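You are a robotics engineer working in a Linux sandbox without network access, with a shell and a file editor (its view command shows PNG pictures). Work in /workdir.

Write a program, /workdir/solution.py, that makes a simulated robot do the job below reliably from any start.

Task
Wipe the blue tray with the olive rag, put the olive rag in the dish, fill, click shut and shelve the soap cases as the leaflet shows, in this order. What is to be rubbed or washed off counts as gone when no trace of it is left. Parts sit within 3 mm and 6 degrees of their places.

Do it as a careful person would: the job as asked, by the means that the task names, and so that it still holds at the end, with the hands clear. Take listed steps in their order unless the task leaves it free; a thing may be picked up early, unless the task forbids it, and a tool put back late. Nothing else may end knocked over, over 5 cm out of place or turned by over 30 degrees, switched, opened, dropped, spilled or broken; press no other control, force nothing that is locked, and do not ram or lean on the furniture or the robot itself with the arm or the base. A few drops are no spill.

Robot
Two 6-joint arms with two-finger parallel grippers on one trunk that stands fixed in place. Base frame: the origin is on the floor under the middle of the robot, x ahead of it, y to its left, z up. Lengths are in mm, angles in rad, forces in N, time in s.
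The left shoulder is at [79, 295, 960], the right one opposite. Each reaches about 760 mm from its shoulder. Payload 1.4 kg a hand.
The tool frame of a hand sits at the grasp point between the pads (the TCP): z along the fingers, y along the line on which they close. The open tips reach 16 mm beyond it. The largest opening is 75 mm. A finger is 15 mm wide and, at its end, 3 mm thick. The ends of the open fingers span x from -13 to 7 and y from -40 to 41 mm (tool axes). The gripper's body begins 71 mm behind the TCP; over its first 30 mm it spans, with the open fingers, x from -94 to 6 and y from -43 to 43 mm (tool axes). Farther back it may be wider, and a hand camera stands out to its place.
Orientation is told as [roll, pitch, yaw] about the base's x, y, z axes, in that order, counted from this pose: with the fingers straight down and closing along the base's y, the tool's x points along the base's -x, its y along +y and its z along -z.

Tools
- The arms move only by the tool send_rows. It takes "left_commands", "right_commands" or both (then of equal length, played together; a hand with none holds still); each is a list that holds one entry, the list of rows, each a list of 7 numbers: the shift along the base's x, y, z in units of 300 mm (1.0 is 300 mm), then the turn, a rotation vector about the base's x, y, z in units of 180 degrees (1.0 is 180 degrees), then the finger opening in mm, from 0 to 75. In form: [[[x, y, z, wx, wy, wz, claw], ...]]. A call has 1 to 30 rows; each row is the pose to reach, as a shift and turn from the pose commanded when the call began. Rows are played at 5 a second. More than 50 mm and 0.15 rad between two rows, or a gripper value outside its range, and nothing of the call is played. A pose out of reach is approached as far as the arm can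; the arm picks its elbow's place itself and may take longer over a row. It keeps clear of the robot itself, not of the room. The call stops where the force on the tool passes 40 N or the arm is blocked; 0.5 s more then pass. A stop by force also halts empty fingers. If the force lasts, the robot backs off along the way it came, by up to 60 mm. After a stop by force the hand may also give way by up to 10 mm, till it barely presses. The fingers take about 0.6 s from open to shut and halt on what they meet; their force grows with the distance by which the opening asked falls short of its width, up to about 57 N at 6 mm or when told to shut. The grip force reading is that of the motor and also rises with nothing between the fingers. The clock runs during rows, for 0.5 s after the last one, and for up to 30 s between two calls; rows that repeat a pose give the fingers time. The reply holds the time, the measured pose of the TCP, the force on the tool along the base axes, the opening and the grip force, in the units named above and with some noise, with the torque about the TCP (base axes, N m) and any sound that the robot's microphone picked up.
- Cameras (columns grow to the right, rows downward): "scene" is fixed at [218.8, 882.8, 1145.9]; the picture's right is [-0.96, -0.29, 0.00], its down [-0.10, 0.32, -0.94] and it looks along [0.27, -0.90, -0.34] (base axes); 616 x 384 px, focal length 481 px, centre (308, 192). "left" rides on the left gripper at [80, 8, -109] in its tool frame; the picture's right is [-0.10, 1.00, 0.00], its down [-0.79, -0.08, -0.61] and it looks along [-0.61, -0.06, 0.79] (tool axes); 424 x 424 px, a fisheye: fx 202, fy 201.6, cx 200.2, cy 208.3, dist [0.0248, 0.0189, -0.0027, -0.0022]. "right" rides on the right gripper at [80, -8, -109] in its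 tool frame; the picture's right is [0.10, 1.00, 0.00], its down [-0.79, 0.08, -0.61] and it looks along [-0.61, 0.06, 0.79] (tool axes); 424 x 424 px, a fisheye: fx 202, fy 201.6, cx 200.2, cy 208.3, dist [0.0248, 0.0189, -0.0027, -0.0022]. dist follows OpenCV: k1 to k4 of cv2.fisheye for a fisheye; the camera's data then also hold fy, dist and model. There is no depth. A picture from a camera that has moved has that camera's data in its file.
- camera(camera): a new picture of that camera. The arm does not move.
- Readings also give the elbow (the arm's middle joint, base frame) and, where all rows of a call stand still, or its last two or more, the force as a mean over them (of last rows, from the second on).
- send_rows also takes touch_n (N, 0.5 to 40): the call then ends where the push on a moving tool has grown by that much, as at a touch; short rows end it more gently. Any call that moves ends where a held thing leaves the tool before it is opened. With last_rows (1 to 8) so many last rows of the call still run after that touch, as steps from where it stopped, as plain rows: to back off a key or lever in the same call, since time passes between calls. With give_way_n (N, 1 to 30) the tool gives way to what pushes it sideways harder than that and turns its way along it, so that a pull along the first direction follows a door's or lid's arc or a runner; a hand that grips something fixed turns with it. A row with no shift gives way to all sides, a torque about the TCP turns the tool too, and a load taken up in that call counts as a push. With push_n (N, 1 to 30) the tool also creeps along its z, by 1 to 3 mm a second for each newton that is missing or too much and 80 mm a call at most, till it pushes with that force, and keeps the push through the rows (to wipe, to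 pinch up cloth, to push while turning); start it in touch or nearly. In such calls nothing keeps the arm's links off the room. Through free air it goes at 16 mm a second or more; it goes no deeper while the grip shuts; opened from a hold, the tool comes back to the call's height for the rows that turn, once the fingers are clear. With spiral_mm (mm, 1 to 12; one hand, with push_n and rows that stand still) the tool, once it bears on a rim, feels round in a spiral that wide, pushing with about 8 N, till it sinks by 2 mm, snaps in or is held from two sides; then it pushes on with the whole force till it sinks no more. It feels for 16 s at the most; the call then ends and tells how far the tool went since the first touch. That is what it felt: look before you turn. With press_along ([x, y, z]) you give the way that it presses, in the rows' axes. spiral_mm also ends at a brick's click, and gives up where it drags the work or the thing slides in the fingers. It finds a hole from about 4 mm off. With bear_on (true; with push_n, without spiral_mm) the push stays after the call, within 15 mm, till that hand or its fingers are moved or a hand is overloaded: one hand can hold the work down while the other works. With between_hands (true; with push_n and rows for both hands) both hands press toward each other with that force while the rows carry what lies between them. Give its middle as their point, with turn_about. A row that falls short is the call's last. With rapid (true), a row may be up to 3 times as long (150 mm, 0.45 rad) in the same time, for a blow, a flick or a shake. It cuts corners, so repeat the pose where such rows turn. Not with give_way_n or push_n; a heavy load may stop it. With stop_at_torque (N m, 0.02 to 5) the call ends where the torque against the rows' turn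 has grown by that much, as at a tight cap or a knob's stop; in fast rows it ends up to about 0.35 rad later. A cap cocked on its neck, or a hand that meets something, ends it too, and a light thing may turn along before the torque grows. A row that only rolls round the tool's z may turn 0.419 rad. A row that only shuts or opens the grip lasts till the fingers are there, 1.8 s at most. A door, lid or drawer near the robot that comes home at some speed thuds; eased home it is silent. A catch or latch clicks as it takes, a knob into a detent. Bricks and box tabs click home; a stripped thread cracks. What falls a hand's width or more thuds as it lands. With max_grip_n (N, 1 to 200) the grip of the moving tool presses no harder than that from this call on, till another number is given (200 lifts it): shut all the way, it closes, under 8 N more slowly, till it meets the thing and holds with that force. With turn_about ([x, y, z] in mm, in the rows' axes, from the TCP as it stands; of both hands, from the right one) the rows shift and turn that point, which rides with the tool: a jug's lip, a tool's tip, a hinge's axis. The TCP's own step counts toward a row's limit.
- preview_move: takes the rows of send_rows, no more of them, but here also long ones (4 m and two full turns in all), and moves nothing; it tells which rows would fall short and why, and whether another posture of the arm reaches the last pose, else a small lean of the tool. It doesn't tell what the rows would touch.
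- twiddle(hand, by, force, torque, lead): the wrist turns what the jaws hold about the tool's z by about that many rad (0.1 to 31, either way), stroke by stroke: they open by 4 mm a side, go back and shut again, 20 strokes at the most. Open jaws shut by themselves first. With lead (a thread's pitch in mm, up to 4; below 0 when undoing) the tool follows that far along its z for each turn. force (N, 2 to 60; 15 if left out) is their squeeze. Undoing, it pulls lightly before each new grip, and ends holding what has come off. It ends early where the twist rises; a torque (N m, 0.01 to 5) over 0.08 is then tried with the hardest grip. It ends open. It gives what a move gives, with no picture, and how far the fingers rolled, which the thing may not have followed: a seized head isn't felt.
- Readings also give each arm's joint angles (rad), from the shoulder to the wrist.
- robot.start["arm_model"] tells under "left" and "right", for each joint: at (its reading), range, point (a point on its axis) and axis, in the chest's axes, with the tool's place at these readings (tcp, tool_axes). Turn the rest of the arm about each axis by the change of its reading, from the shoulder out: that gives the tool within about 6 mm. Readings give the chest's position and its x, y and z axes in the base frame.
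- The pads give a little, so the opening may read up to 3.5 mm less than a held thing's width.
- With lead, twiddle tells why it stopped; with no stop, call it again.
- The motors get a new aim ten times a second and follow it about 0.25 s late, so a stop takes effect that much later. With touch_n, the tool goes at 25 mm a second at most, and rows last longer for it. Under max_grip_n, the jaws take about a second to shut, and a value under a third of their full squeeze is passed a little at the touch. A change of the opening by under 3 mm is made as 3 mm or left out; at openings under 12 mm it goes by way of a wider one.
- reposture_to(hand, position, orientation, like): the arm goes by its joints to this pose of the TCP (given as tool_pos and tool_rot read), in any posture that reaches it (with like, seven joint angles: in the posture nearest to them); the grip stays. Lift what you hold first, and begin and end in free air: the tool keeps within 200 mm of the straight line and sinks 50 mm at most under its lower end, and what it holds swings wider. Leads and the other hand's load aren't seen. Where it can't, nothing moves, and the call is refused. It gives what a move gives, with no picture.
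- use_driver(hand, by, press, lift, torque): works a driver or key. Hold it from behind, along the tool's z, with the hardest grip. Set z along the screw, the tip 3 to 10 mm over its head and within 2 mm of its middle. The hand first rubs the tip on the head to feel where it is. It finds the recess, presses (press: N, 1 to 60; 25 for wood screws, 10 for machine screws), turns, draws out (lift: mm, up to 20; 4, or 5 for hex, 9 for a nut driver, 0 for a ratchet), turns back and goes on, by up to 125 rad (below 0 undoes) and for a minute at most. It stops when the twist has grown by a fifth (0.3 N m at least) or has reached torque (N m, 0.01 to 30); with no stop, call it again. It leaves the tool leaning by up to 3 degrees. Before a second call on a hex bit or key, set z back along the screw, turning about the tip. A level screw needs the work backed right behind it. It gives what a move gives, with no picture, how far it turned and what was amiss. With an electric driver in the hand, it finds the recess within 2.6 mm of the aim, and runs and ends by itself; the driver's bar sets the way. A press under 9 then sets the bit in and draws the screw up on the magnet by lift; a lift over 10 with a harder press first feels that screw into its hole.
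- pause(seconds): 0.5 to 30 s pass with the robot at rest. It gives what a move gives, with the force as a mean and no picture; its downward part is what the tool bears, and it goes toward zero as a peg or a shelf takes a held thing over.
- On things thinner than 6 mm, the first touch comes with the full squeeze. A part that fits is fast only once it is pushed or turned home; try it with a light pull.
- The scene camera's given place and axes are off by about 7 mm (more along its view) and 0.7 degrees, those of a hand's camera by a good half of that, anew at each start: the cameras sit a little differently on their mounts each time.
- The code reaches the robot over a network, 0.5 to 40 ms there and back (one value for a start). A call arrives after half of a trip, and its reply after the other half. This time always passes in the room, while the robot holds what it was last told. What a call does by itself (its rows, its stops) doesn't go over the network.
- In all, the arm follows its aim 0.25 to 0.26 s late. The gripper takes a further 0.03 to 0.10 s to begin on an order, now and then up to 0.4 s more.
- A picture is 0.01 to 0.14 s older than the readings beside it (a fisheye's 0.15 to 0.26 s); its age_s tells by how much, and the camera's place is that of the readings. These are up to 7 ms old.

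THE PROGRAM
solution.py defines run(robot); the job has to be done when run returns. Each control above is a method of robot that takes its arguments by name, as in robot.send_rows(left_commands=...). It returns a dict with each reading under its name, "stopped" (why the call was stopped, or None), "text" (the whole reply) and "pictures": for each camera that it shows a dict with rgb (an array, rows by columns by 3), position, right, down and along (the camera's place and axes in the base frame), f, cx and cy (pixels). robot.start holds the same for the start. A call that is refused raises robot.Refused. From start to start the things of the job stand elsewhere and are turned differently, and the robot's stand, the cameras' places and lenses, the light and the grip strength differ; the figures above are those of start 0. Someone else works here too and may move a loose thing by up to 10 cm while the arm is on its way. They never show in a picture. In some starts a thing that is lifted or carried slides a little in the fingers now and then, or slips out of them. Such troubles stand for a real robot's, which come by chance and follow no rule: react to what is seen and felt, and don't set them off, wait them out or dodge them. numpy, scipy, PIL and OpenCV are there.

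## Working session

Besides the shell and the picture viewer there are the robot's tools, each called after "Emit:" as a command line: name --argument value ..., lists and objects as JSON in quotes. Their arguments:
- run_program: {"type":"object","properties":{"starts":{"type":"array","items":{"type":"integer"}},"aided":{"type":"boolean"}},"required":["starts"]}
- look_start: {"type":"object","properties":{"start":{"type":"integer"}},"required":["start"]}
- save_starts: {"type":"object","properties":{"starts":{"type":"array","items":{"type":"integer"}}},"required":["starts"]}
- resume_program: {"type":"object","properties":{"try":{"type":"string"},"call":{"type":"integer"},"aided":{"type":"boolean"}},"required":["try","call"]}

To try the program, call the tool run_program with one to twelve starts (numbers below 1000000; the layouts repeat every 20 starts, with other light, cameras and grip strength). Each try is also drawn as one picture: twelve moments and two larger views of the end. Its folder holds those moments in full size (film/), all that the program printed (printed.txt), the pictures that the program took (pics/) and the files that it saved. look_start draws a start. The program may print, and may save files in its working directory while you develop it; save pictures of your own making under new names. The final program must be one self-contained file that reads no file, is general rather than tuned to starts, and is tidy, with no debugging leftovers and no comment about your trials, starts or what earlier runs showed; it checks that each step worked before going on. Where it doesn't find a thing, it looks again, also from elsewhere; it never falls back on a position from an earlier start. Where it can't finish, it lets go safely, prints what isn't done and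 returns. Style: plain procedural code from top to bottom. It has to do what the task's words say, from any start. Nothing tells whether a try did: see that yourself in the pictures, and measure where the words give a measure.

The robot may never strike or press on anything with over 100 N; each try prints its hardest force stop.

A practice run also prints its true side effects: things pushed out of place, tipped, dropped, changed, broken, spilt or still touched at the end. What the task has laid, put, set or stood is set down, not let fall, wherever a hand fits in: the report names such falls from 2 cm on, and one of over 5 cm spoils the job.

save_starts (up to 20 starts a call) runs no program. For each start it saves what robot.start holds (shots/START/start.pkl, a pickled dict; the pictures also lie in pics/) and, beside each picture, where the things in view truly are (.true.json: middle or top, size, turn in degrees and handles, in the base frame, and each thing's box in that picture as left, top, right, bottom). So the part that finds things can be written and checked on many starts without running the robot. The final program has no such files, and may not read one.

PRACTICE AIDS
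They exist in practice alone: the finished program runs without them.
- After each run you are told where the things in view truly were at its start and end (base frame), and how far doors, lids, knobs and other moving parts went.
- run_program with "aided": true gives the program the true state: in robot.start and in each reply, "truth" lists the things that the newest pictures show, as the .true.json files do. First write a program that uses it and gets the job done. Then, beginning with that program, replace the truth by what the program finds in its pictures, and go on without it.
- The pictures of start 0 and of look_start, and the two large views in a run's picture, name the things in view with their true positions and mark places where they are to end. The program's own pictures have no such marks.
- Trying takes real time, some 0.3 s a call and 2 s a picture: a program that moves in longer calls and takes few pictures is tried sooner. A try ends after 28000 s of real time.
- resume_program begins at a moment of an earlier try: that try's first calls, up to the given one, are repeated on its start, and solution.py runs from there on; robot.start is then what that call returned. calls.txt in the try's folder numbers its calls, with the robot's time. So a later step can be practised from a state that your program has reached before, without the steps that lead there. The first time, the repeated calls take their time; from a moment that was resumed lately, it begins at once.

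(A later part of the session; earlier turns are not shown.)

```bash
cd /workdir; sed -n 1,330p src/c_see.py
```

```text
# ---------------------------------------------------------------- shapes

def ring(half_length, half_width, radius, z):
    arc = np.linspace(0, np.pi / 2, 7)
    corner = np.c_[half_length - radius * (1 - np.cos(arc)), half_width - radius * (1 - np.sin(arc)),
                   np.full(7, z)]
    return np.vstack([corner, corner[::-1] * [-1, 1, 1], corner * [-1, -1, 1], corner[::-1] * [1, -1, 1]])


def solid(half_length, half_width, radius, profile):
    """Corners of a rounded box; its profile lists (inset, height)."""
    return np.vstack([ring(half_length - inset, half_width - inset, max(radius - inset, 1), z)
                      for inset, z in profile])


def fillet(width, height, z):
    return [(width * (1 - np.cos(a)), z - height * (1 - np.sin(a))) for a in np.linspace(0, np.pi / 2, 5)]


def part(points, colour, noise=0.3):
    return SimpleNamespace(points=points, colour=colour, noise=noise)


SOAP_FOR = {"blue": "white", "pink": "yellow", "green": "purple"}
SHELF_TOP = 36.0
SHELF_PLACE = {"blue": 105.0, "pink": 0.0, "green": -105.0}
TRAY_FLOOR, TRAY_RIM, LID_SEAT = 2.6, 16.0, 10.0
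WIDTH = {"tray": 56, "soap": 38, "lid": 56, "case": 56}
TRAY = solid(44.0, 28.1, 17.2, fillet(6.2, -6, 0.2) + [(0, 9.2), (3.0, 15.2)])
CASE_FOOT = solid(44.25, 28.2, 17.2, fillet(4.8, -6, 0) + [(0, 8.0), (3.4, 15.4)])
SOAP = solid(32.05, 19.15, 13.4, fillet(3.5, -6.3, 0.8) + fillet(4.1, 6.0, 20.2))
LID = solid(43.95, 28.05, 17.0, [(0, 0)] + fillet(6.1, 6.7, 23.6))
EMBLEM = np.array([(18.35 * np.cos(a), 12.05 * np.sin(a), 23.6) for a in np.arange(32) * np.pi / 16])
DISH = solid(100, 85, 30, [(4, 0), (0, 28)])
SHELF_PLATE = solid(60, 170, 2, [(0, SHELF_TOP - 6), (0, SHELF_TOP)])
# Edges of the two open fingers as the left camera sees them (tool frame); the right is their mirror.
FINGERS = (np.array([[9.9, -59.8, -64.8], [10.8, -59.1, -56.3], [9.3, -43.5, -14.3], [8.2, -39.4, 13.5],
                     [6.4, -37.7, 15.9], [-3.9, -37.5, 15.3], [-18.6, -37.4, -2.2], [-43.5, -37.5, -39.4]]),
           np.array([[-37.8, 37.6, -34.2], [-16.7, 37.5, 0.4], [-3.6, 37.4, 15.1], [6.4, 37.7, 15.9],
                     [9.1, 39.2, 12.0], [9.6, 43.6, -15.0], [10.2, 52.8, -38.5], [10.9, 57.8, -52.7],
                     [9.5, 59.0, -66.3]]))
CONTRAST = {"blue": (-1, 0, 1), "pink": (1, -1, 0), "green": (-1, 1, 0),
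            "yellow": (0.5, 0.5, -1), "purple": (0.3, -1, 0.7)}
# Ranges of hue (degrees), saturation and value, where the table's grey has the value 100.
COLOURS = {"blue": (200, 240, 0.3, 1, 50, 400), "pink": (318, 358, 0.3, 1, 60, 400),
           "green": (120, 165, 0.36, 1, 40, 400), "yellow": (32, 58, 0.4, 1, 112, 400),
           "purple": (255, 300, 0.17, 1, 70, 400), "white": (0, 360, 0, 0.22, 148, 400),
           "olive": (35, 80, 0.24, 1, 25, 112)}
# Spreads of a thing's pose, in its own frame: what it may do between pictures, and after a mishap.
RESTING = np.array([0.25, 0.25, 0.01, 0.0002, 0.0002, 0.002])
HELD = np.array([0.4, 0.1, 0.4, 0.002, 0.008, 0.002])
NUDGED = np.array([5, 5, 0.01, 0.0002, 0.0002, 0.12])
SLIPPED = np.array([5, 0.7, 5, 0.03, 0.12, 0.03])
ANYWHERE = np.array([80, 80, 0, 0, 0, 0.2])
TUMBLED = np.array([6, 6, 6, 0.15, 0.15, 0.15])


def set_up_things():
    shapes = {"shelf": ("shelf", None, SHELF_PLATE, [
        part(ring(46.85, 32.55, 10.8, SHELF_TOP - 0.5) + [0, y, 0], colour)
        for colour, y in SHELF_PLACE.items()]),
        "dish": ("dish", "white", DISH, [part(DISH, "white", noise=1.5)])}
    for number, (colour, soap) in enumerate(SOAP_FOR.items()):
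        shapes[colour + " tray"] = ("tray", colour, TRAY, [part(TRAY, colour)])
        shapes[soap + " soap"] = ("soap", soap, SOAP, [part(SOAP, soap)])
        shapes[f"lid {number + 1}"] = ("lid", "yellow", LID, [part(EMBLEM, "yellow", noise=0.5), part(LID, "white")])
    for number, (name, (kind, colour, hull, parts)) in enumerate(shapes.items()):
        job.things[name] = SimpleNamespace(name=name, kind=kind, colour=colour, hull=hull, parts=parts,
                                           pose=None, hand=None, lost=True, fallen=False,
                                           rows=48 + 6 * number + np.arange(6))
    job.cov = np.eye(48 + 6 * len(shapes))


def becomes_case(tray):
    up = [0, 0, LID_SEAT]
    tray.kind, tray.hull = "case", np.vstack([CASE_FOOT, LID + up])
    tray.parts = [part(EMBLEM + up, "yellow", noise=0.5), part(LID + up, "white"), part(CASE_FOOT, tray.colour)]


def where(thing):
    return tool_now(thing.hand) @ thing.pose if thing.hand else thing.pose


def is_laid(thing):
    """Whether this is a soap that lies in a tray."""
    return thing.kind == "soap" and not thing.hand and thing.pose[2, 3] > TABLE + 1


def assume(thing, place, spread, hand=None):
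    """Start a thing's estimate afresh, on the table or (with hand) in that tool's frame."""
    thing.pose, thing.hand = place, hand
    job.cov[thing.rows] = job.cov[:, thing.rows] = 0
    loosen(thing, spread)


def loosen(thing, spread):
    job.cov[thing.rows, thing.rows] += np.square(spread)


def known_things(but=()):
    left_out = [thing.name for thing in but]
    return [thing for thing in job.things.values() if thing.pose is not None and thing.name not in left_out]


# ---------------------------------------------------------------- pictures

def project(view, points):
    """Pixels of points given in the frame of a fisheye camera."""
    radius = np.hypot(points[..., 0], points[..., 1]) + 1e-9
    angle = np.arctan2(radius, points[..., 2])
    scale = angle * np.polyval([*view.lens["dist"][::-1], 1], angle ** 2) / radius
    return (points[..., :2] * scale[..., None] * [view.lens["f"], view.lens["fy"]]
            + [view.lens["cx"], view.lens["cy"]])


def camera_now(view):
    arm = job.arms[view.hand]
    return correction(arm, view.angles)[0] @ view.read @ arm.mount


def take_view(hand, picture=None):
    """A picture in colours relative to the table's, with what the gripper leaves free of it."""
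    arm = job.arms[hand]
    if picture is None:
        come_to_rest(hand)
        picture = job.robot.camera(camera=hand)["pictures"][hand]
    read = pose(picture["position"])
    read[:3, :3] = Rotation.from_matrix(np.c_[picture["right"], picture["down"], picture["along"]]).as_matrix()
    view = SimpleNamespace(hand=hand, lens=picture, read=read, angles=arm.angles, gap=arm.gap,
                           in_tool=inverse(arm.read) @ read, rgb=np.float32(picture["rgb"]))
    rows, columns = np.indices(view.rgb.shape[:2])
    view.free = np.uint8((np.hypot(columns - picture["cx"], rows - picture["cy"]) < 218)
                         & ((rows < 275) | (np.abs(columns - picture["cx"]) > 140)))
    view.free[[0, -1]] = view.free[:, [0, -1]] = 0
    for finger in finger_edges(view):
        pixels = project(view, carry(inverse(view.in_tool @ arm.mount), finger))
        pixels = np.vstack([pixels, pixels[[-1, 0]] * [1, 0] + [0, 300]])
        cv2.fillPoly(view.free, [np.int32(np.round(pixels))], 0)
    if arm.gain is None:
        top, valid = from_above(view, TABLE, (360, 700, -500, 500), 8)
        arm.gain = np.float32(100 / np.median(top[valid], axis=0))
    view.rgb *= arm.gain
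    view.contrast = {colour: view.rgb @ np.float32(weights) for colour, weights in CONTRAST.items()}
    view.contrast["white"] = view.rgb
    view.rag = cv2.morphologyEx(np.uint8(has_colour(cv2.blur(view.rgb, (5, 5)), "olive")),
                                cv2.MORPH_OPEN, np.ones((7, 7))) > 0
    return view


def finger_edges(view):
    closed = (75 - view.gap) / 2
    return [(finger + [0, way * closed, 0]) * [1, SIDE[view.hand], 1] for finger, way in zip(FINGERS, (1, -1))]


def sample(image, pixels, method=cv2.INTER_LINEAR):
    pixels = np.float32(pixels)
    return cv2.remap(image, pixels[..., 0], pixels[..., 1], method, borderMode=cv2.BORDER_REPLICATE)


def from_above(view, z, box, size):
    """The picture laid on a level plane: rows run along x, columns along y, size mm each."""
    x, y = np.mgrid[box[0]:box[1]:size, box[2]:box[3]:size]
    return laid_on(view, np.stack([x, y, np.full(x.shape, z)], axis=-1))


def laid_on(view, points):
    """Colours at a grid of points, and which of them the camera sees well."""
    camera = camera_now(view)
    pixels = project(view, carry(inverse(camera), points))
    steep = camera[2, 3] - points[..., 2] > 0.3 * np.linalg.norm(points - camera[:3, 3], axis=-1)
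    return sample(view.rgb, pixels), (sample(view.free, pixels, cv2.INTER_NEAREST) > 0) & steep


def has_colour(rgb, colour):
    hsv = cv2.cvtColor(np.float32(rgb), cv2.COLOR_RGB2HSV)
    return np.all((hsv >= COLOURS[colour][::2]) & (hsv <= COLOURS[colour][1::2]), axis=-1)


def along_edges(view, starts, ends, spacing=2.5):
    """Evenly spread points on edges in the camera's frame, their pixels and the normals there."""
    lengths = np.linalg.norm(project(view, ends) - project(view, starts), axis=1) + 1e-9
    passed = np.r_[0, np.cumsum(lengths)]
    stops = np.arange(0.5, max(passed[-1] / spacing, 1)) * min(spacing, passed[-1])
    edge = np.searchsorted(passed, stops) - 1
    points = starts[edge] + (ends - starts)[edge] * ((stops - passed[edge]) / lengths[edge])[:, None]
    pixels = project(view, points)
    tangents = project(view, points + 0.01 * (ends - starts)[edge]) - pixels
    normals = tangents[:, ::-1] * [1, -1] / (np.linalg.norm(tangents, axis=1)[:, None] + 1e-12)
    return points, pixels, normals


def silhouette(view, corners):
    """Outline of a convex body whose corners are given in the camera's frame."""
    middle = corners.mean(axis=0) / np.linalg.norm(corners.mean(axis=0))
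    across = np.cross([0, 1, 0.01], middle)
    plane = corners @ np.c_[across, np.cross(middle, across)] / np.maximum(corners @ middle, 1)[:, None]
    hull = cv2.convexHull(np.float32(1000 * plane), returnPoints=False)[:, 0]
    return along_edges(view, corners[hull], corners[np.roll(hull, -1)])


def area_of(view, corners):
    """The mask of the pixels that a convex body covers."""
    outline = silhouette(view, carry(inverse(camera_now(view)), corners))[1]
    return cv2.fillPoly(np.zeros_like(view.free), [np.int32(np.round(outline))], 1)


def edge_response(image, pixels, normals, reach, line=False):
    """How strongly the image falls off, peaks (a line) or changes colour, at half-pixel steps along normals."""
    offsets = np.arange(-reach - 3, reach + 3.1, 0.5)
    spots = pixels[:, None] + normals[:, None] * offsets[:, None]
    aside = (normals[:, ::-1] * [1, -1])[:, None]
    values = sum(sample(image, spots + way * aside, cv2.INTER_CUBIC) for way in (-1, 0, 1)) / 3
    values = (values[:, :-2] + values[:, 1:-1] + values[:, 2:]) / 3
    if line:
        return values[:, 5:-5] - (values[:, :-10] + values[:, 10:]) / 2
    fall = values[:, 4:-6] - values[:, 6:-4]
    return fall if fall.ndim == 2 else np.sqrt(np.mean(fall ** 2, axis=2))


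def nearest_edges(response, expected, width):
    """Offsets (pixels) and strengths of the response's peaks near the expected offsets."""
    offsets = (np.arange(response.shape[1]) - response.shape[1] // 2)[1:-1] / 2
    left, middle, right = response[:, :-2], response[:, 1:-1], response[:, 2:]
    nearness = np.exp(-0.5 * ((offsets - np.reshape(expected, (-1, 1))) / width) ** 2)
    peaks = np.where((middle >= left) & (middle >= right), middle, 0)
    best = np.arange(len(response)), np.argmax(peaks * nearness, axis=1)
    bend = np.minimum(left[best] - 2 * middle[best] + right[best], -1e-6)
    return offsets[best[1]] + np.clip(0.25 * (left[best] - right[best]) / bend, -0.3, 0.3), peaks[best]


def best_shift(response, normals, reach):
    """Offsets along the normals for the shift of a whole outline that meets the most edges."""
    shifts = np.mgrid[-reach:reach + 0.1, -reach:reach + 0.1].reshape(2, -1).T
    shifts = shifts[np.linalg.norm(shifts, axis=1) <= reach]
    steps = np.int32(np.round(2 * shifts @ normals.T)) + response.shape[1] // 2
    broad = cv2.dilate(np.float32(np.sqrt(np.clip(response, 0, 40))), np.ones((1, 3)))
    scores = broad[np.arange(len(normals)), steps].sum(axis=1)
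    return normals @ shifts[np.argmax(scores * (1 - 0.15 * np.sum(shifts ** 2, axis=1) / reach ** 2))]


def misfit(view, points, targets, normals):
    """Distances of points (camera frame) from their edges, and how a twist changes them."""
    pixels = project(view, points)
    slopes = np.stack([np.sum((project(view, points + 0.01 * axis) - pixels) * normals, axis=1) / 0.01
                       for axis in np.eye(3)], axis=1)
    return np.sum((pixels - targets) * normals, axis=1), np.hstack([slopes, np.cross(points, slopes)])


def find_mount(views):
    """How a hand camera sits on its mount, from where it sees the fingers."""
    arm, twist = job.arms[views[0].hand], np.zeros(6)
    prior = np.diag(np.array([3.5] * 3 + [0.005] * 3) ** -2.0)
    for reach in (14, 10, 6, 3, 2, 2, 2):
        information, pull = prior.copy(), prior @ twist
        for view in views:
            edges = [carry(inverse(view.in_tool @ from_twist(twist)), finger) for finger in finger_edges(view)]
            points, pixels, normals = along_edges(view, np.vstack([edge[:-1] for edge in edges]),
                                                  np.vstack([edge[1:] for edge in edges]))
            normals *= SIDE[view.hand]
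            darkness = -np.minimum(view.rgb.max(axis=2), 110 if reach > 2 else 255)
            response = edge_response(darkness, pixels, normals, reach + 1)
            expected = best_shift(response, normals, reach) if reach == 14 else 0
            offsets, strengths = nearest_edges(response, expected, max(reach / 3, 1.5))
            slopes = -misfit(view, points, pixels, normals)[1]
            weights = (strengths > 5) / (1 + (offsets / (0.3 * reach)) ** 2) / (0.3 * reach) ** 2
            information += slopes.T @ (slopes * weights[:, None])
            pull -= slopes.T @ (weights * offsets)
        twist -= np.linalg.solve(information, pull)
    arm.mount = from_twist(twist)


# ---------------------------------------------------------------- filter

def relative_motion(view, things):
    """For each thing its pose in the camera's frame, and the twist there per error of the state."""
    to_camera = inverse(camera_now(view))
    tools, slopes = {}, {}
    for hand, arm in job.arms.items():
        fix, twists = correction(arm, arm.angles)
        tools[hand] = fix @ arm.read
        slopes[hand] = np.zeros((6, len(job.cov)))
        slopes[hand][:, arm.rows] = adjoint(to_camera) @ twists
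    result = {}
    for thing in things:
        seen = to_camera @ (tools[thing.hand] @ thing.pose if thing.hand else thing.pose)
        motion = slopes[thing.hand] - slopes[view.hand] if thing.hand else -slopes[view.hand]
        motion[:, thing.rows] = adjoint(seen)
        result[thing.name] = seen, motion
    return result


def is_exposed(thing, points):
    """Which points of a thing can't be behind a tray's rim, or in the dish's own shadow."""
    heights = carry(where(thing), points)[:, 2] - TABLE
    if thing.kind == "soap" and thing.hand:
        return heights > TRAY_RIM + 1
    return heights > (20 if thing.kind == "dish" else 11 if is_laid(thing) else -np.inf)


def measure(view, things, search):
    """Edges near the expected outlines of these things, as far as nearer things leave them free."""
    placed = relative_motion(view, known_things())
    middles = {thing.name: carry(placed[thing.name][0], thing.hull.mean(axis=0)) for thing in known_things()}
    levels = {thing.name: round((where(thing)[2, 3] - TABLE) / 4) + 6 * (thing.kind == "shelf")
              for thing in known_things()}
    free, found = view.free.copy(), []
    for name in sorted(placed, key=lambda name: (-levels[name], np.linalg.norm(middles[name]))):
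        thing, (seen, motion), distance = job.things[name], placed[name], np.linalg.norm(middles[name])
        if middles[name][2] < 0.2 * distance or not 175 * (thing.kind == "dish") < distance < 520:
            continue
        squeeze = [1, min(1, (job.arms[thing.hand].gap + 0.7) / WIDTH[thing.kind]) if thing.hand else 1, 1]
        for piece in thing.parts if name in [each.name for each in things] else []:
            clear = cv2.erode(free if piece.colour == "yellow" else free & ~view.rag, np.ones((5, 5)))
            points, pixels, normals = silhouette(view, carry(seen, piece.points * squeeze))
            cv2.fillPoly(free, [np.int32(np.round(pixels))], 0)
            own = carry(inverse(seen), points)
            usable = (sample(clear, pixels[None], cv2.INTER_NEAREST)[0] > 0) & is_exposed(thing, own)
            if thing.kind == "shelf":
                over_rail = abs(inverse(seen)[1, 3]) > 150
                usable &= -points @ seen[:3, 2] > (0.6 if over_rail else 0.3) * np.linalg.norm(points, axis=1)
            if usable.sum() < 8:
                continue
            points, pixels, normals, own = points[usable], pixels[usable], normals[usable], own[usable]
            reach, expected = 2, 0
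            if search:
                slopes = misfit(view, points, pixels, normals)[1] @ motion
                reach = int(np.clip(3 * np.sqrt(np.sum(slopes @ job.cov * slopes, axis=1).mean()), 4, 18))
            response = edge_response(view.contrast[piece.colour], pixels, normals, reach + 2, thing.kind == "shelf")
            if search:
                expected = best_shift(response, normals, reach)
```

```bash
cd /workdir; sed -n 331,600p src/c_see.py
```

```text
            offsets, strengths = nearest_edges(response, expected, 2.0 if search else 1.5)
            shaded = (own[:, 2] < 7) & (not thing.hand)
            noise = np.hypot(0.33, piece.noise * view.lens["f"] / distance) * (1 + 0.7 * shaded)
            found.append(SimpleNamespace(thing=thing, own=own, targets=pixels + offsets[:, None] * normals,
                                         normals=normals, noise=noise,
                                         sharp=strengths > (5 if piece.colour == "white" else 3)))
        cv2.fillPoly(free, [np.int32(np.round(silhouette(view, carry(seen, thing.hull))[1]))], 0)
    return found


def snapshot():
    return ({hand: arm.error.copy() for hand, arm in job.arms.items()},
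            {thing.name: thing.pose for thing in known_things()}, job.cov.copy())


def restore(saved, change=None):
    """Put the state back to a snapshot, plus a change."""
    change = np.zeros(len(job.cov)) if change is None else change
    for hand, error in saved[0].items():
        job.arms[hand].error = error + change[job.arms[hand].rows]
    for name, place in saved[1].items():
        job.things[name].pose = place @ from_twist(change[job.things[name].rows])
    job.cov = saved[2].copy()


def fit(view, things):
    """Iterated Kalman update; gives for each thing in view the share of its outline that fits."""
    saved, change = snapshot(), np.zeros(len(job.cov))
    prior, shares = np.linalg.inv(job.cov), {}
    for slack in (6, 2, 1, 1):
        edges = measure(view, things, search=slack == 6)
        for _ in range(2):
            placed = relative_motion(view, things)
            information, pull, shares = prior.copy(), prior @ change, {}
            for edge in edges:
                seen, motion = placed[edge.thing.name]
                errors, slopes = misfit(view, carry(seen, edge.own), edge.targets, edge.normals)
                weights = edge.sharp / (1 + (errors / (1.5 * edge.noise * slack)) ** 2) ** (1 + (slack == 1))
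                weights *= min(0.5, 25 / len(errors)) / (edge.noise ** 2 * slack)
                information += motion.T @ (slopes.T @ (slopes * weights[:, None])) @ motion
                pull += motion.T @ (slopes.T @ (weights * errors))
                shares.setdefault(edge.thing.name, []).extend(edge.sharp & (np.abs(errors) < 2.2 * edge.noise))
            change -= np.linalg.solve(information, pull)
            restore(saved, change)
    covariance = np.linalg.inv(information)
    job.cov = (covariance + covariance.T) / 2
    return {name: np.mean(fits) for name, fits in shares.items() if len(fits) >= (80 if name == "shelf" else 16)}


# ---------------------------------------------------------------- finding things

SEARCH_BOX = (240, 900, -640, 640)
# For each kind: the height at which to seek its colour, and the least and most area (mm2).
BLOB = {"tray": (9, 2800, 8500), "soap": (13, 1500, 4800), "lid": (24, 300, 1150),
        "case": (34, 300, 1500), "dish": (16, 14000, 50000), "rag": (5, 2500, 45000)}
# Turns (degrees) from a patch's long side at which a thing is sought, and with them leans for a fallen one.
TURNS = (0, 23, -23, 90, 45, -45, 68, -68)
LEANS = ([(turn, (0, 0, 0)) for turn in (0, 25, -25)]
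         + [(0, lean) for lean in ((0.4, 0, 0), (-0.4, 0, 0), (0, 0.35, 0), (0, -0.35, 0))])


def blobs(view, colour, kind, floor=TABLE):
    """Patches of a colour on a floor, as (x, y, yaw of the long side, outline), largest first."""
    height, least, most = BLOB[kind]
    top, valid = from_above(view, floor + height, SEARCH_BOX, 2)
    mask = cv2.morphologyEx(np.uint8(has_colour(top, colour) & valid), cv2.MORPH_CLOSE, np.ones((2, 2)))
    mask = cv2.morphologyEx(mask, cv2.MORPH_OPEN, np.ones((3, 3)))
    result = []
    for contour in sorted(cv2.findContours(mask, cv2.RETR_EXTERNAL, cv2.CHAIN_APPROX_NONE)[0],
                          key=cv2.contourArea, reverse=True):
        outline = np.float32(2 * contour[:, 0, ::-1] + SEARCH_BOX[::2] - 2)
        if least < cv2.contourArea(cv2.convexHull(outline)) < most:
            (x, y), (length, width), angle = cv2.minAreaRect(outline)
            result.append((x, y, half_turn((angle + 90 * (width > length)) * DEG), outline))
    return result


def shelf_guesses(view):
    """The pose at which the shelf's three outlines best match lines of their colours."""
    box = (420, 800, -340, 340)
    top, valid = from_above(view, TABLE + SHELF_TOP, box, 2)
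    lines = {}
    for colour in SHELF_PLACE:
        contrast = top @ np.float32(CONTRAST[colour])
        peak = cv2.morphologyEx(cv2.blur(contrast, (2, 2)), cv2.MORPH_TOPHAT, np.ones((7, 7)))
        lines[colour] = cv2.dilate(np.float32(np.clip(peak, 0, 14) * valid), np.ones((2, 2)))
    best = (0, None)
    for yaw in np.arange(-30, 31, 2) * DEG:
        score = 0
        for piece in job.things["shelf"].parts:
            kernel = np.zeros((121, 161), np.float32)
            outline = carry(flat(0, 0, yaw), piece.points)[:, 1::-1] / 2 + [80, 60]
            cv2.polylines(kernel, [np.int32(np.round(outline))], True, 1)
            score = score + cv2.filter2D(lines[piece.colour], -1, kernel / kernel.sum(),
                                         borderType=cv2.BORDER_CONSTANT)
        row, column = np.unravel_index(np.argmax(score), score.shape)
        if score[row, column] > best[0]:
            best = (score[row, column], (box[0] + 2 * row - 2, box[2] + 2 * column - 2, yaw))
    return [best[1]] if best[0] > 18 else []


def stands_out(view, thing):
    """Whether a thing's colour fills its outline, as far as its contents let it, and ends there."""
    if thing.kind == "shelf" or thing.hand:
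        return True
    piece = thing.parts[0]
    inside = area_of(view, carry(thing.pose, piece.points))
    around = cv2.dilate(inside, np.ones((11, 11))) > cv2.dilate(inside, np.ones((5, 5)))
    coloured, free = has_colour(view.rgb, piece.colour), view.free > 0
    if thing.kind == "dish":
        return is_unprinted(view, inside) and np.sum(coloured & free & around) < 0.25 * np.sum(free & around)
    return (np.sum(coloured & free & inside) > (0.1 if thing.kind == "tray" else 0.3) * inside.sum()
            and np.sum((coloured | ~free) & around) < 0.3 * around.sum())


def is_unprinted(view, area):
    """Whether most of an area is seen, and shows no print as the leaflet does."""
    dark = cv2.morphologyEx(cv2.blur(view.rgb.max(axis=2), (2, 2)), cv2.MORPH_BLACKHAT, np.ones((7, 7))) > 20
    bare = cv2.erode(area & view.free & ~view.rag, np.ones((7, 7)))
    return np.sum(area & view.free) > 0.55 * area.sum() and np.sum(dark & bare) < 0.05 * area.sum()


def resting_height(thing, x, y):
    """The height of what a thing at this place would stand on."""
    for other in known_things(but=[thing]):
        own = np.abs(carry(inverse(where(other)), (x, y, TABLE)))
        if other.kind == "shelf" and own[0] < 60 and own[1] < 165:
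            return TABLE + SHELF_TOP
        if other.kind == "tray" and thing.kind == "soap" and own[0] < 16 and own[1] < 12:
            return TABLE + TRAY_FLOOR
    return TABLE


def lies_well(thing):
    """Whether a thing lies level on the table, on the shelf or in a tray."""
    x, y, z = thing.pose[:3, 3]
    return tilt_of(thing.pose) < 5 * DEG and abs(z - resting_height(thing, x, y)) < 4.5


def spots_for(view, thing, floor):
    """Patches of a thing's colour that no other thing explains, the nearest to its last place first."""
    taken = [where(other)[:2, 3] for other in known_things(but=[thing])
             if not other.lost and other.kind != "shelf" and not is_laid(other)
             and thing.parts[0].colour in [piece.colour for piece in other.parts]]
    spots = blobs(view, thing.parts[0].colour, thing.kind, floor)
    if thing.kind == "tray":
        spots += blobs(view, SOAP_FOR[thing.colour], "soap", floor)
    spots = [spot[:3] for spot in spots if all(np.linalg.norm(place - spot[:2]) > 30 for place in taken)]
    last = (0, 0) if thing.pose is None else thing.pose[:2, 3]
    return sorted(spots, key=lambda spot: np.linalg.norm(np.subtract(last, spot[:2])))


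def guesses_for(view, thing):
    """Poses and spreads from which to seek a thing's outline."""
    if thing.hand:
        return [(thing.pose @ pose(turn=(0, pitch, 0)), SLIPPED) for pitch in (0, 0.25, -0.25, 0.5, -0.5)]
    guesses = [] if thing.pose is None else [(thing.pose, NUDGED)]
    if thing.kind == "shelf":
        return guesses + [(flat(*spot), NUDGED) for spot in shelf_guesses(view)]
    for floor in [TABLE] + thing.fallen * [TABLE + SHELF_TOP]:
        for x, y, yaw in spots_for(view, thing, floor):
            z = resting_height(thing, x, y)
            if abs(z - floor) < 5:
                guesses += [(flat(x, y, yaw + turn * DEG, z), NUDGED) for turn in TURNS]
    for floor in thing.fallen * [TABLE + 8, TABLE + 24, TABLE + 42]:
        for x, y, yaw in spots_for(view, thing, floor)[:1]:
            guesses += [(flat(x, y, yaw + turn * DEG, floor) @ pose(turn=lean), TUMBLED)
                        for turn, lean in LEANS]
    return guesses


def find(view, thing, least):
    """Seek a pose at which more than this share of a thing's outline fits; None if there is none."""
    saved, was, best = snapshot(), thing.pose, None
    for guess, spread in guesses_for(view, thing):
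        assume(thing, guess, spread, thing.hand)
        share = fit(view, [thing]).get(thing.name, 0) - 0.08 * (spread is TUMBLED)
        if share > least and stands_out(view, thing):
            best, least = (thing.pose, spread if thing.hand else spread + ANYWHERE), share
        restore(saved)
        thing.pose = was
        if best and least > 0.85:
            break
    return best


def realign(view, sightings):
    """Put it down to the arm's readings that all these things are seen out of their places."""
    rows = job.arms[view.hand].rows
    job.cov[rows, rows] += (ARM_SPREAD / 2) ** 2
    errors, slopes = [], []
    for name, (seen, motion) in relative_motion(view, [job.things[name] for name in sightings]).items():
        target = project(view, sightings[name][0][:3, 3])
        error, slope = misfit(view, np.tile(seen[:3, 3], (2, 1)), target, np.eye(2))
        errors.extend(error)
        slopes.extend(slope @ motion)
    errors, slopes, weights = np.array(errors), np.array(slopes), np.full(len(errors), 0.1)
    for _ in range(8):
        change = -np.linalg.solve(np.linalg.inv(job.cov) + slopes.T * weights @ slopes, slopes.T * weights @ errors)
        weights = 1 / (2 + (errors + slopes @ change) ** 2)
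    restore(snapshot(), change)


def update(view, realigned=False):
    """Feed a picture to the filter, and seek in it the things that are not where expected."""
    for thing in known_things():
        loosen(thing, HELD if thing.hand else RESTING * (0.2 if thing.kind == "shelf" else 1))
    saved, trusted = snapshot(), [thing for thing in known_things() if not thing.lost]
    view.shares = shares = fit(view, trusted)
    doubtful = [thing for thing in job.things.values()
                if thing.lost or shares.get(thing.name, 1) < (0.8 if thing.hand else 0.75)]
    if not doubtful:
        return view
    restore(saved)
    fit(view, known_things(but=doubtful))
    fresh = {}
    for thing in sorted(doubtful, key=lambda each: each.kind == "soap"):
        least = 0.6 if thing.kind in ("lid", "case") else 0.68
        found = find(view, thing, max(least, shares.get(thing.name, 0) + 0.12))
        thing.lost = not found and shares.get(thing.name, 0) < 0.4
        if found:
            fresh[thing.name] = found
            assume(thing, *found, thing.hand)
    sightings = relative_motion(view, [thing for thing in trusted
                                       if thing.name in shares and not thing.lost and not thing.hand])
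    restore(saved)
    if not realigned and len(fresh.keys() & sightings) >= max(3, len(sightings) / 3):
        realign(view, sightings)
        for thing in doubtful:
            thing.lost = thing.name not in shares
        return update(view, True)
    for name, found in fresh.items():
        assume(job.things[name], *found, job.things[name].hand)
    for thing in known_things():
        bed_down(thing)
    view.shares = fit(view, [thing for thing in known_things() if not thing.lost])
    return view


def bed_down(thing):
    """Put a thing that is seen to lie well exactly on what is under it."""
    x, y, z = thing.pose[:3, 3]
    floor = resting_height(thing, x, y)
    if not thing.hand and lies_well(thing) and (abs(z - floor) > 1 or tilt_of(thing.pose) > DEG):
        assume(thing, flat(x, y, yaw_of(thing.pose), floor), NUDGED)


def look(hand):
    return update(take_view(hand))


def sees(view, *things):
    return all(view.shares.get(thing.name, 0) >= 0.55 for thing in things)
```

```bash
cd /workdir; cat src/d_plan.py
```

```text
# ---------------------------------------------------------------- planning

# How far above a thing's underside the fingertips take it, and with what force.
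GRIPS = {"tray": (3.5, 10), "soap": (10.0, 12), "laid soap": (14.2, 11), "lid": (6.0, 9),
         "case": (4.0, 14), "cornered case": (20.5, 14)}
GRIP_CHOICES = [(tilt, along) for tilt in range(0, 51, 5) for along in (0, -7, -14)]
BOTH_WAYS = np.array([np.eye(4), pose(turn=(0, 0, np.pi))])
FINGERTIPS = np.array([(6.4, 0, 15.9), (-3.9, 0, 15.3)])


def hand_points(hand, opening):
    """Points on the fingers, the gripper's body and the camera, and the room that each needs."""
    fingers = np.vstack([np.linspace(edge[:-1], edge[1:], 2, endpoint=False).reshape(-1, 3) for edge in FINGERS])
    fingers[:, 1] -= np.sign(fingers[:, 1]) * (75 - opening) / 2
    body = [(x, y, -71) for x in (-94, -44, 6) for y in (-43, 0, 43)]
    camera = [(x, 8 * SIDE[hand], -109) for x in (30, 55, 80)]
    return np.vstack([fingers, body, camera]), np.r_[[0] * len(fingers), [3] * len(body), 12, 12, 22]


def distance_to(thing, points):
    """Distances of points from the block that a thing takes up."""
    own, size = carry(inverse(thing.pose), points), thing.hull.max(axis=0)
    radius = 0 if thing.kind == "shelf" else 14
    aside = np.linalg.norm(np.maximum(np.abs(own[..., :2]) - size[:2] + radius, 0), axis=-1)
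    rails = (thing.kind == "shelf") & ((np.abs(own[..., 1]) > 154) | (own[..., 0] > 52))
    return np.hypot(np.maximum(aside - radius, 0), np.maximum(own[..., 2] - size[2] - 17 * rails, 0))


def room_around(points, ignored):
    standing = [thing for thing in known_things(but=ignored) if not thing.hand]
    return np.min([distance_to(thing, points) for thing in standing], axis=0)


def placed_points(places, points):
    return points @ np.swapaxes(places[..., :3, :3], -1, -2) + places[..., None, :3, 3]


def clearance(hand, tools, opening, ignored=(), load=np.zeros((0, 3))):
    """Least distance of the hand and its load, at each of these poses, from what is around."""
    points, room = hand_points(hand, opening)
    points, room = placed_points(tools, np.vstack([points, load])), np.r_[room, np.zeros(len(load))]
    over_table = np.where(room > 0, points[..., 2] - TABLE, np.inf)
    return (np.minimum(over_table, room_around(points, ignored)) - room).min(axis=-1)


def footprint(thing):
    half = thing.hull.max(axis=0) - 2
    return np.array([(x * half[0], y * half[1], 0) for x in np.linspace(-1, 1, 5) for y in (-1, 0, 1)])


def grip_poses(grip):
    """The tool's pose in a thing's frame for each choice of tilt and offset along the thing."""
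    tools = np.array([tool_pose((0, 0, 0), 0, tilt * DEG) for tilt, _ in GRIP_CHOICES])
    tools[:, 2, 3] = GRIPS[grip][0] - placed_points(tools, FINGERTIPS)[..., 2].min(axis=1)
    tools[:, 0, 3] = [along for _, along in GRIP_CHOICES] - 10 * tools[:, 0, 2]
    return tools


def grip_costs(grip, places, ignored):
    """Cost by place, hand, grip choice and way round; with ignored as None only reach counts."""
    tools = np.reshape(places, (-1, 1, 1, 4, 4)) @ BOTH_WAYS @ grip_poses(grip)[:, None]
    awkward = np.array([[abs(tilt - 10) / 2 - 0.7 * along] for tilt, along in GRIP_CHOICES])
    costs = []
    for hand in SIDE:
        spare = np.minimum(leeway(hand, tools), leeway(hand, raised(tools, 50)))
        cost = np.where(spare > 0, awkward + 60 * np.maximum(0.12 - spare, 0), np.inf)
        if ignored is not None:
            room = clearance(hand, tools[spare > 0], WIDTH[grip.split()[-1]] + 10, ignored)
            cost[spare > 0] += np.where(room > 1, 4 * np.maximum(8 - room, 0), np.inf)
        costs.append(cost)
    return np.stack(costs, axis=1)


def route_costs(grip, starts, goals, ignored):
    """Cost of the best single grip that takes a thing from each start to each goal."""
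    return sum(grip_costs(grip, places, ignored).min(axis=-1) for places in (starts, goals)).min(axis=(1, 2))


def grip_of(thing):
    if thing.kind == "case" and np.isinf(grip_costs("case", level(thing), [thing])).all():
        return "cornered case"
    return "laid soap" if is_laid(thing) else thing.kind


def level(thing):
    """A thing's pose as if it lay level, with its middle where it is."""
    middle = thing.hull[:, 2].max() / 2
    x, y, z = carry(where(thing), (0, 0, middle))
    return flat(x, y, yaw_of(where(thing)), max(z - middle, TABLE))


def contents_and_base(thing):
    """The thing with whatever it lies in or holds, none of which is in the way of gripping it."""
    return [other for other in known_things() if other.kind != "shelf"
            and np.linalg.norm(where(other)[:2, 3] - where(thing)[:2, 3]) < 20]


def plan_move(thing, goal, ignored):
    """The hand, the grip and the hand's headings at both ends for taking a thing to a goal, or None."""
    places = np.array([level(thing), goal])
    costs = grip_costs(grip_of(thing), places, contents_and_base(thing) + ignored)
    total = costs.min(axis=-1).sum(axis=0)
    total[[hand not in free_hands() for hand in SIDE]] = np.inf
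    if not np.isfinite(total.min()):
        return None
    hand, choice = np.unravel_index(np.argmin(total), total.shape)
    headings = [yaw_of(place) for place in places @ BOTH_WAYS[costs[:, hand, choice].argmin(axis=-1)]]
    return SimpleNamespace(hand=list(SIDE)[hand], grip=grip_poses(grip_of(thing))[choice], cost=total.min(),
                           start=headings[0], end=headings[1], detours=0)


def best_spot(thing, cost_from_there):
    """The free spot on the table that is best for a thing to be taken to, and its cost."""
    spots = np.array([flat(x, y, yaw * DEG) for x in range(385, 530, 16) for y in range(-420, 421, 14)
                      for yaw in range(-60, 61, 15)])
    ignored, outlines = contents_and_base(thing), placed_points(spots, footprint(thing))
    room = room_around(outlines, ignored).min(axis=-1)
    if job.rag is not None:
        room = np.minimum(room, np.linalg.norm(outlines[..., :2] - job.rag, axis=-1).min(axis=-1) - 85)
    spots, cramped = spots[room > 10], 1.5 * np.maximum(30 - room[room > 10], 0)
    for obstacles in (None, ignored):
        costs = cramped + route_costs(grip_of(thing), level(thing), spots, obstacles) + cost_from_there(spots, obstacles)
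        order = np.argsort(costs)[:60]
        spots, cramped, costs = spots[order], cramped[order], costs[order]
    return spots[0], costs[0]


def plan_drag(thing):
    """The hand, and its tool's path on a thing's top, that shift it to where it can be gripped."""
    ignored, start = contents_and_base(thing), turned_toward(level(thing), 0)
    x, y = start[:2, 3]
    shifts = np.array([pose((ahead, aside, 0)) for ahead in range(-120, 91, 15) for aside in range(-120, 121, 15)
                       if np.hypot(ahead, aside) > 20 and x + ahead > 380
                       and resting_height(thing, x + ahead - 20, y + aside) == resting_height(thing, x, y)])
    sweeps = np.linspace(np.eye(4), shifts, 9, axis=1)
    room = room_around(placed_points(sweeps @ raised(start, 10), footprint(thing)), ignored).min(axis=-1)
    costs = (grip_costs(thing.kind, shifts @ start, ignored).min(axis=(1, 2, 3))
             + 0.1 * np.linalg.norm(shifts[:, :3, 3], axis=1) + 3 * np.maximum(10 - room, 0).sum(axis=1))
    costs[room.min(axis=1) < np.minimum(room[:, 0], 3) - 0.5] = np.inf
    top = carry(start, (-14, 0, TRAY_FLOOR if thing.kind == "tray" else thing.hull[:, 2].max()))
    for tilt in range(10, 61, 5):
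        tools = np.array([tool_pose(top, heading * DEG, tilt * DEG) @ pose(-FINGERTIPS[0])
                          for heading in range(-70, 71, 5)])
        for choice in np.argsort(costs)[:min(np.isfinite(costs).sum(), 10)]:
            paths = sweeps[choice] @ tools[:, None]
            for hand in free_hands(y):
                spare = leeway(hand, paths) + (0.04 if tilt >= 35 else -0.02)
                merit = np.minimum(150 * spare, clearance(hand, paths, 14, ignored)).min(axis=1)
                if merit.max() > 1:
                    return hand, paths[np.argmax(merit)]
    raise Trouble(f"no hand gets at the {thing.name}")


def outward(hand, point):
    """The level direction from a hand's shoulder to a point."""
    offset = np.subtract(point[:2], job.arms[hand].shoulder[:2, 3])
    return offset / np.linalg.norm(offset)


def reaching(hand, point, most_tilt=50, along=None):
    """The steepest tool pose that brings the fingertips to a point, if asked rolled to lie along a yaw."""
    heading = np.arctan2(*outward(hand, point)[::-1])
    roll = 0 if along is None else half_turn(heading - along)
    for tilt in range(0, most_tilt + 1, 5):
        tool = tool_pose(point, heading, tilt * DEG) @ pose((0, 0, -16), (0, 0, roll))
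        if min(leeway(hand, tool), leeway(hand, raised(tool, 80))) > 0.04:
            break
    return tool


# ---------------------------------------------------------------- getting about

LOOKOUTS = ((500, 290, 950, 20), (500, 130, 930, 25), (440, 60, 870, 15), (400, 300, 900, 5),
            (620, 250, 920, 35), (480, 460, 920, 15), (560, 60, 900, 40))


def held_by(hand):
    return next((thing for thing in known_things() if thing.hand == hand), None)


def parking_pose(hand):
    return tool_pose((300, 400 * SIDE[hand], 950), 0)


def park(hand):
    if SIDE[hand] * tool_now(hand)[1, 3] < 330 or tool_now(hand)[0, 3] > 350:
        go_over(hand, parking_pose(hand), None, 130)


def travel(hand, goal, opening=None, lowest=45):
    """Take the other hand out of the way, then go to a tool pose."""
    park("left" if hand == "right" else "right")
    return go_over(hand, goal, opening, lowest)


def within_reach(hand, tool):
    """The tool pose, drawn toward the shoulder as far as the arm needs to reach it."""
    arm = job.arms[hand]
    back = (arm.shoulder[:3, 3] - tool[:3, 3]) * [1, 1, 0]
    for _ in range(20):
        if solve_angles(arm, tool)[2] > 0.45:
            break
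        tool = pose(5 * back / np.linalg.norm(back)) @ tool
    return tool


def load_of(hand):
    """Points on the underside of what a hand holds, in its tool frame."""
    thing = held_by(hand)
    return carry(thing.pose, footprint(thing)) if thing else np.zeros((0, 3))


def clear_above(hand, tool, room=14):
    """The tool pose, raised till the hand and its load keep clear of what is around."""
    while clearance(hand, tool, job.arms[hand].gap, (), load_of(hand)) < room:
        tool = raised(tool, 4)
    return tool


def go_over(hand, goal, opening, lowest):
    """Go to a tool pose, just high enough to pass over whatever stands in the way."""
    start, load = tool_now(hand), load_of(hand)
    for height in np.arange(TABLE + lowest, TABLE + 220, 8):
        ends = [within_reach(hand, raised(end, height - end[2, 3])) if height > end[2, 3] else end
                for end in (start, goal)]
        path = np.array([between(*ends, share) for share in np.linspace(0, 1, 25)])
        if clearance(hand, path, max(job.arms[hand].gap, opening or 0), (), load).min() > 14:
            break
    step = 24 if len(load) else 35
    if height > start[2, 3] + 4 and not move(hand, ends[0], step=step):
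        return False
    if height > goal[2, 3] + 4 and not move(hand, ends[1], opening, step):
        return False
    return move(hand, goal, opening, step)


def lookout(hand, x, y, z, tilt):
    position = (x, y * SIDE[hand], z)
    return tool_pose(position, 0.6 * np.arctan2(*outward(hand, position)[::-1]), tilt * DEG)


def survey():
    """Look the table over with both hand cameras, which also measures the arms' errors."""
    for hand in SIDE:
        views = [take_view(hand, job.robot.start["pictures"][hand])] if hand == "left" else []
        move("right", parking_pose("right"), 75)
        for place in LOOKOUTS[:4]:
            move(hand, lookout(hand, *place), 75)
            views.append(take_view(hand))
            find_mount(views[-3:])
            update(views[-1])
        move(hand, parking_pose(hand))
    locate_if_lost(*job.things.values())


def free_hands(y=0):
    """The hands that hold nothing, the one nearer to this y first."""
    return sorted((hand for hand in SIDE if job.arms[hand].opening > 0), key=lambda hand: -SIDE[hand] * y)


def view_from_above(hand, point):
    """A tool pose from which the hand's camera has a near, steep view of a point."""
    shoulder = job.arms[hand].shoulder[:2, 3]
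    distance = min(np.linalg.norm(point[:2] - shoulder) + 25, 610)
    return reaching(hand, (*(shoulder + distance * outward(hand, point)), point[2] + 75), 40)


def near_views(point, hands):
    """Pictures from over a point, by those of the hands that get near it."""
    for hand in hands:
        if np.linalg.norm(point[:2] - job.arms[hand].shoulder[:2, 3]) < 760:
            travel(hand, view_from_above(hand, point), 75)
            yield look(hand)


def search_views(last, hints=lambda view: []):
    """Pictures from over a thing's last known place, then from all round and over what they hint at."""
    hands = free_hands(0 if last is None else last[1])
    if last is not None:
        yield from near_views(last, hands)
    for hand in hands:
        for place in LOOKOUTS:
            travel(hand, lookout(hand, *place), 75)
            view = look(hand)
            yield view
            for x, y, _ in hints(view)[:1]:
                yield from near_views(np.array([x, y, TABLE + 15]), [hand])
    for hand in SIDE.keys() - hands:
        for place in LOOKOUTS[:2]:
            travel(hand, lookout(hand, *place), lowest=125)
            yield look(hand)


def locate(thing):
    """Get a fresh sight of a thing, wherever it is; a large one is looked at from higher up."""
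    last = None if thing.pose is None else raised(thing.pose, max(thing.hull.max() - 60, 0))[:3, 3]
    for view in search_views(last, lambda view: spots_for(view, thing, TABLE) if thing.kind in BLOB else []):
        if sees(view, thing):
            return view
        thing.fallen = last is not None and thing.kind in WIDTH
    raise Trouble(f"the {thing.name} can't be found")


def locate_if_lost(*things):
    for thing in things:
        if thing.lost:
            locate(thing)
```

```bash
cd /workdir; cat src/e_handle.py
```

```text
# ---------------------------------------------------------------- picking and placing

def grip_tool(thing, plan):
    return turned_toward(level(thing), plan.start) @ plan.grip


def pick(thing, plan):
    """Close in on a thing by sight, grip it and lift it; tells whether it is then in the hand."""
    hand, planned, width = plan.hand, grip_tool(thing, plan), WIDTH[thing.kind]
    ignored, force = contents_and_base(thing), GRIPS[grip_of(thing)][1]
    opening = min(width + 10 + 2 * np.clip(clearance(hand, planned, width + 10, ignored) - 4, 0, 5), 75)
    travel(hand, raised(planned, 55), opening)
    for height in (24, 0, None):
        view, tool = look(hand), grip_tool(thing, plan)
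        if (not sees(view, thing) or np.linalg.norm(difference(tool, planned) * TURN_ARM) > 25
                or clearance(hand, tool, opening, ignored) < 0):
            thing.lost = not sees(view, thing)
            move(hand, raised(tool_now(hand), 30))
            return False
        if height is not None:
            move(hand, raised(tool, height), step=12)
    settle(hand, tool, 1.2, 0.7 if is_laid(thing) else 1.5)
    set_fingers(hand, 0, max_grip_n=force)
    held = inverse(tool_now(hand)) @ turned_toward(thing.pose, plan.start)
    held = pose(held[:3, 3] * [1, 0, 1], (0, np.arctan2(held[0, 2], held[2, 2]), 0))
    assume(thing, held, [0.7, 0.5, 0.7, 0.015, 0.015, 0.015], hand)
    thing.fallen = False
    for other in ignored:
        if other is not thing and thing.kind == "tray":
            other.lost = True
    if in_fingers(thing):
        lift(thing)
    return still_held(thing)


def lift(thing):
    """Raise a gripped thing; one that stands at the shelf's edge is first drawn away from it."""
    hand, shelf, place = thing.hand, job.things["shelf"], where(thing)
    if place[2, 3] < TABLE + 20 and distance_to(shelf, carry(place, footprint(thing))).min() < 6:
        own = carry(inverse(shelf.pose), place[:3, 3])
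        away = shelf.pose[:2, :2] @ (own - np.clip(own, shelf.hull.min(axis=0), shelf.hull.max(axis=0)))[:2]
        move(hand, pose((*10 * away / (np.linalg.norm(away) + 1e-6), 5)) @ tool_now(hand), step=6)
    move(hand, raised(tool_now(hand), 24), step=12)


def in_fingers(thing):
    return -7 < job.arms[thing.hand].gap - WIDTH[thing.kind] < 3.5


def still_held(thing):
    """Check by feel and sight; a thing that is no longer held is to be sought below the hand."""
    hand, arm = thing.hand, job.arms[thing.hand]
    view = take_view(hand)
    if in_fingers(thing):
        update(view)
        return True
    take_readings(job.robot.pause(seconds=2))
    place = resting_place(thing)
    if arm.gap > 10:
        lowered = raised(tool_now(hand), place[2, 3] + 3 - where(thing)[2, 3])
        move(hand, min(tool_now(hand), clear_above(hand, lowered, 2), key=lambda tool: tool[2, 3]), step=8)
    assume(thing, place, NUDGED)
    thing.lost = thing.fallen = True
    set_fingers(hand, max(arm.gap, WIDTH[thing.kind]) + 12)
    move(hand, within_reach(hand, raised(tool_now(hand), 40)))
    return False


def resting_place(thing):
    """Where a held thing comes to stand if it is let go."""
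    x, y = where(thing)[:2, 3]
    return flat(x, y, yaw_of(where(thing)), resting_height(thing, x, y))


def place_tool(thing, plan, goal):
    """The tool pose that brings a held thing to a goal, and levels it where that is needed and possible."""
    goal = turned_toward(goal, plan.end)
    tool = goal @ inverse(thing.pose)
    loose_things = known_things(but=[job.things["shelf"]])
    if thing.kind == "soap" or leeway(plan.hand, tool) < -0.07 or clearance(plan.hand, tool, 56, loose_things) < 0:
        tool = goal @ plan.grip
        tool[:3, 3] += goal[:3, 3] - (tool @ thing.pose)[:3, 3]
    return tool


def hover_tool(thing, plan, goal, base):
    """The tool pose for lining a held thing up over its goal.

    With a soap the fingers stay above the tray's rim. A short way down is made mostly by
    the shoulder, which also draws the hand in, so it starts a little farther out.
    """
    tool = place_tool(thing, plan, goal)
    if base and thing.kind == "soap":
        return raised(tool, max(TABLE + TRAY_RIM + 3.5 - carry(tool, FINGERTIPS)[:, 2].min(), 1.5))
    if base and thing.kind == "lid":
        return raised(tool, 11)
    return pose((*1.1 * outward(plan.hand, goal[:3, 3]), 5)) @ tool


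def bring(thing, plan, goal, base):
    """Carry a held thing till it hovers over its goal, lined up by sight; tells whether it does."""
    hand, planned = plan.hand, goal()
    stations = [(0, 34), (0, 10), (0, 0)]
    if thing.kind == "lid" and base:
        side = np.sign((inverse(place_tool(thing, plan, planned)) @ tool_now(hand))[1, 3] + 1e-6)
        stations[0] = (70 * side, 24)
    for aside, height in stations:
        tool = within_reach(hand, raised(hover_tool(thing, plan, goal(), base), height) @ pose((0, aside, 0)))
        if height > 10 or np.linalg.norm((tool - tool_now(hand))[:2, 3]) > 20:
            travel(hand, clear_above(hand, tool))
        if height <= 10:
            move(hand, tool, step=12)
        if not still_held(thing):
            return False
        if base and base.lost or np.linalg.norm(goal()[:3, 3] - planned[:3, 3]) > 15:
            return follow(thing, plan, goal, base)
    for _ in range(3 if base else 0):
        settle(hand, hover_tool(thing, plan, goal(), base), 0.65, 2)
        if not still_held(thing):
            return False
        if misplaced(where(thing), hover_tool(thing, plan, goal(), base) @ thing.pose) < 1:
            break
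    return True


def follow(thing, plan, goal, base):
    """The goal has moved: go after it with the same grip if that serves, else put the thing down."""
    hand, above = plan.hand, raised(place_tool(thing, plan, goal()), 70)
    for aside in (90, -90):
        if base.lost:
            travel(hand, clear_above(hand, within_reach(hand, above @ pose((0, aside, 0)))))
            if not still_held(thing):
                return False
    tools = goal() @ BOTH_WAYS @ plan.grip
    ignored = contents_and_base(base) if base.kind == "tray" else []
    spare = np.minimum(100 * leeway(hand, tools), clearance(hand, tools, WIDTH[thing.kind] + 10, ignored) - 1)
    if not base.lost and spare.max() > 0 and plan.detours < 3:
        plan.end, plan.detours = heading_of(tools[np.argmax(spare)]), plan.detours + 1
        return bring(thing, plan, goal, base)
    put_aside(thing)
    return False


def put_aside(thing):
    """Set a held thing down on a free spot near the hand."""
    hand, grip = thing.hand, inverse(thing.pose)
    spots = np.array([flat(x, y, yaw_of(where(thing))) for x in range(385, 620, 16) for y in range(-450, 451, 15)])
    room = np.minimum(room_around(placed_points(spots, footprint(thing)), ()).min(axis=-1),
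                      clearance(hand, spots @ grip, 66))
    costs = (np.linalg.norm(spots[:, :2, 3] - where(thing)[:2, 3], axis=1) + 30 * np.maximum(20 - room, 0)
             + 2000 * (leeway(hand, spots @ grip) < 0))
    spot = spots[np.argmin(costs)]
    travel(hand, raised(spot @ grip, 20))
    if still_held(thing):
        move(hand, raised(spot @ inverse(thing.pose), -1), step=8)
        let_go(thing)


def misplaced(place, goal):
    """How far off a goal a thing is, in mm; two degrees count as one mm."""
    return max(np.linalg.norm(place[:2, 3] - goal[:2, 3]), abs(half_turn(yaw_of(place) - yaw_of(goal))) / DEG / 2)


def let_go(thing):
    """Open the fingers, a crack at first, and draw the hand back for a look at the thing."""
    hand, arm, place = thing.hand, job.arms[thing.hand], resting_place(thing)
    for _ in range(3):
        set_fingers(hand, arm.gap + 3.2)
        play(hand, [arm.command] * 2, WIDTH[thing.kind] + 12)
        if arm.gap > arm.opening - 5:
            break
        set_fingers(hand, 0)
        move(hand, raised(tool_now(hand), 4))
    assume(thing, place, NUDGED / 3)
    move(hand, raised(tool_now(hand), 50), WIDTH[thing.kind] + 12, step=12)
    look(hand)


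def set_down(thing, plan, goal, base):
    """Stand a held thing at its goal. A soap is let go with the fingertips at its tray's rim."""
    if not bring(thing, plan, goal, base):
        return
    if not (base and base.kind == "tray"):
        move(plan.hand, raised(place_tool(thing, plan, goal()), -1), step=4)
    let_go(thing)


def drag(thing):
    """Draw a thing that no grip can take out into the open, with the fingertips on its top."""
    (hand, path), planned = plan_drag(thing), thing.pose
    arm = job.arms[hand]
    travel(hand, within_reach(hand, raised(path[0], 50)), 75)
    if not sees(look(hand), thing) or misplaced(thing.pose, planned) > 12:
        return
    path = pose(thing.pose[:3, 3] - planned[:3, 3]) @ path
    set_fingers(hand, 14, max_grip_n=20)
    move(hand, raised(path[0], 5), step=8)
    settle(hand, raised(path[0], 5), 2, 2, tries=3)
    commands = [pushing(arm, as_read(arm, tool), FINGERTIPS[0], 4) for tool in path]
    play(hand, [between(arm.command, commands[0], share) for share in (0.3, 0.6, 1)] + commands + commands[-1:])
    shift = (tool_now(hand) - path[0])[:3, 3] * [1, 1, 0]
    assume(thing, pose(shift) @ thing.pose, NUDGED)
    play(hand, [between(arm.command, raised(arm.read, 8), share) for share in (0.25, 0.5, 0.75, 1)])
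    move(hand, within_reach(hand, raised(tool_now(hand), 50)), step=12)
    set_fingers(hand, 75)
    look(hand)


def move_to_free_spot(thing, cost_from_there):
    """One try at taking a thing to the free spot that is best for what comes next."""
    spot, cost = best_spot(thing, cost_from_there)
    plan = plan_move(thing, spot, []) if np.isfinite(cost) else None
    if plan is None:
        drag(thing)
    elif pick(thing, plan):
        set_down(thing, plan, lambda: spot, None)


def carry_to(thing, goal, base=None, put=set_down):
    """One try at taking a thing to a goal, or to a spot from which a single grip gets it there."""
    locate_if_lost(thing, base or thing)
    ignored = contents_and_base(base) if base and base.kind != "shelf" else []
    plan = plan_move(thing, goal(), ignored)
    if plan is None:
        move_to_free_spot(thing, lambda spots, obstacles: route_costs(
            thing.kind, spots, goal(), obstacles and obstacles + ignored))
    elif pick(thing, plan):
        put(thing, plan, goal, base)
    for _ in range(4 if thing.name in job.things else 0):
        locate_if_lost(thing)
        if lies_well(thing):
            break
        move_to_free_spot(thing, lambda spots, obstacles: 0)
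```

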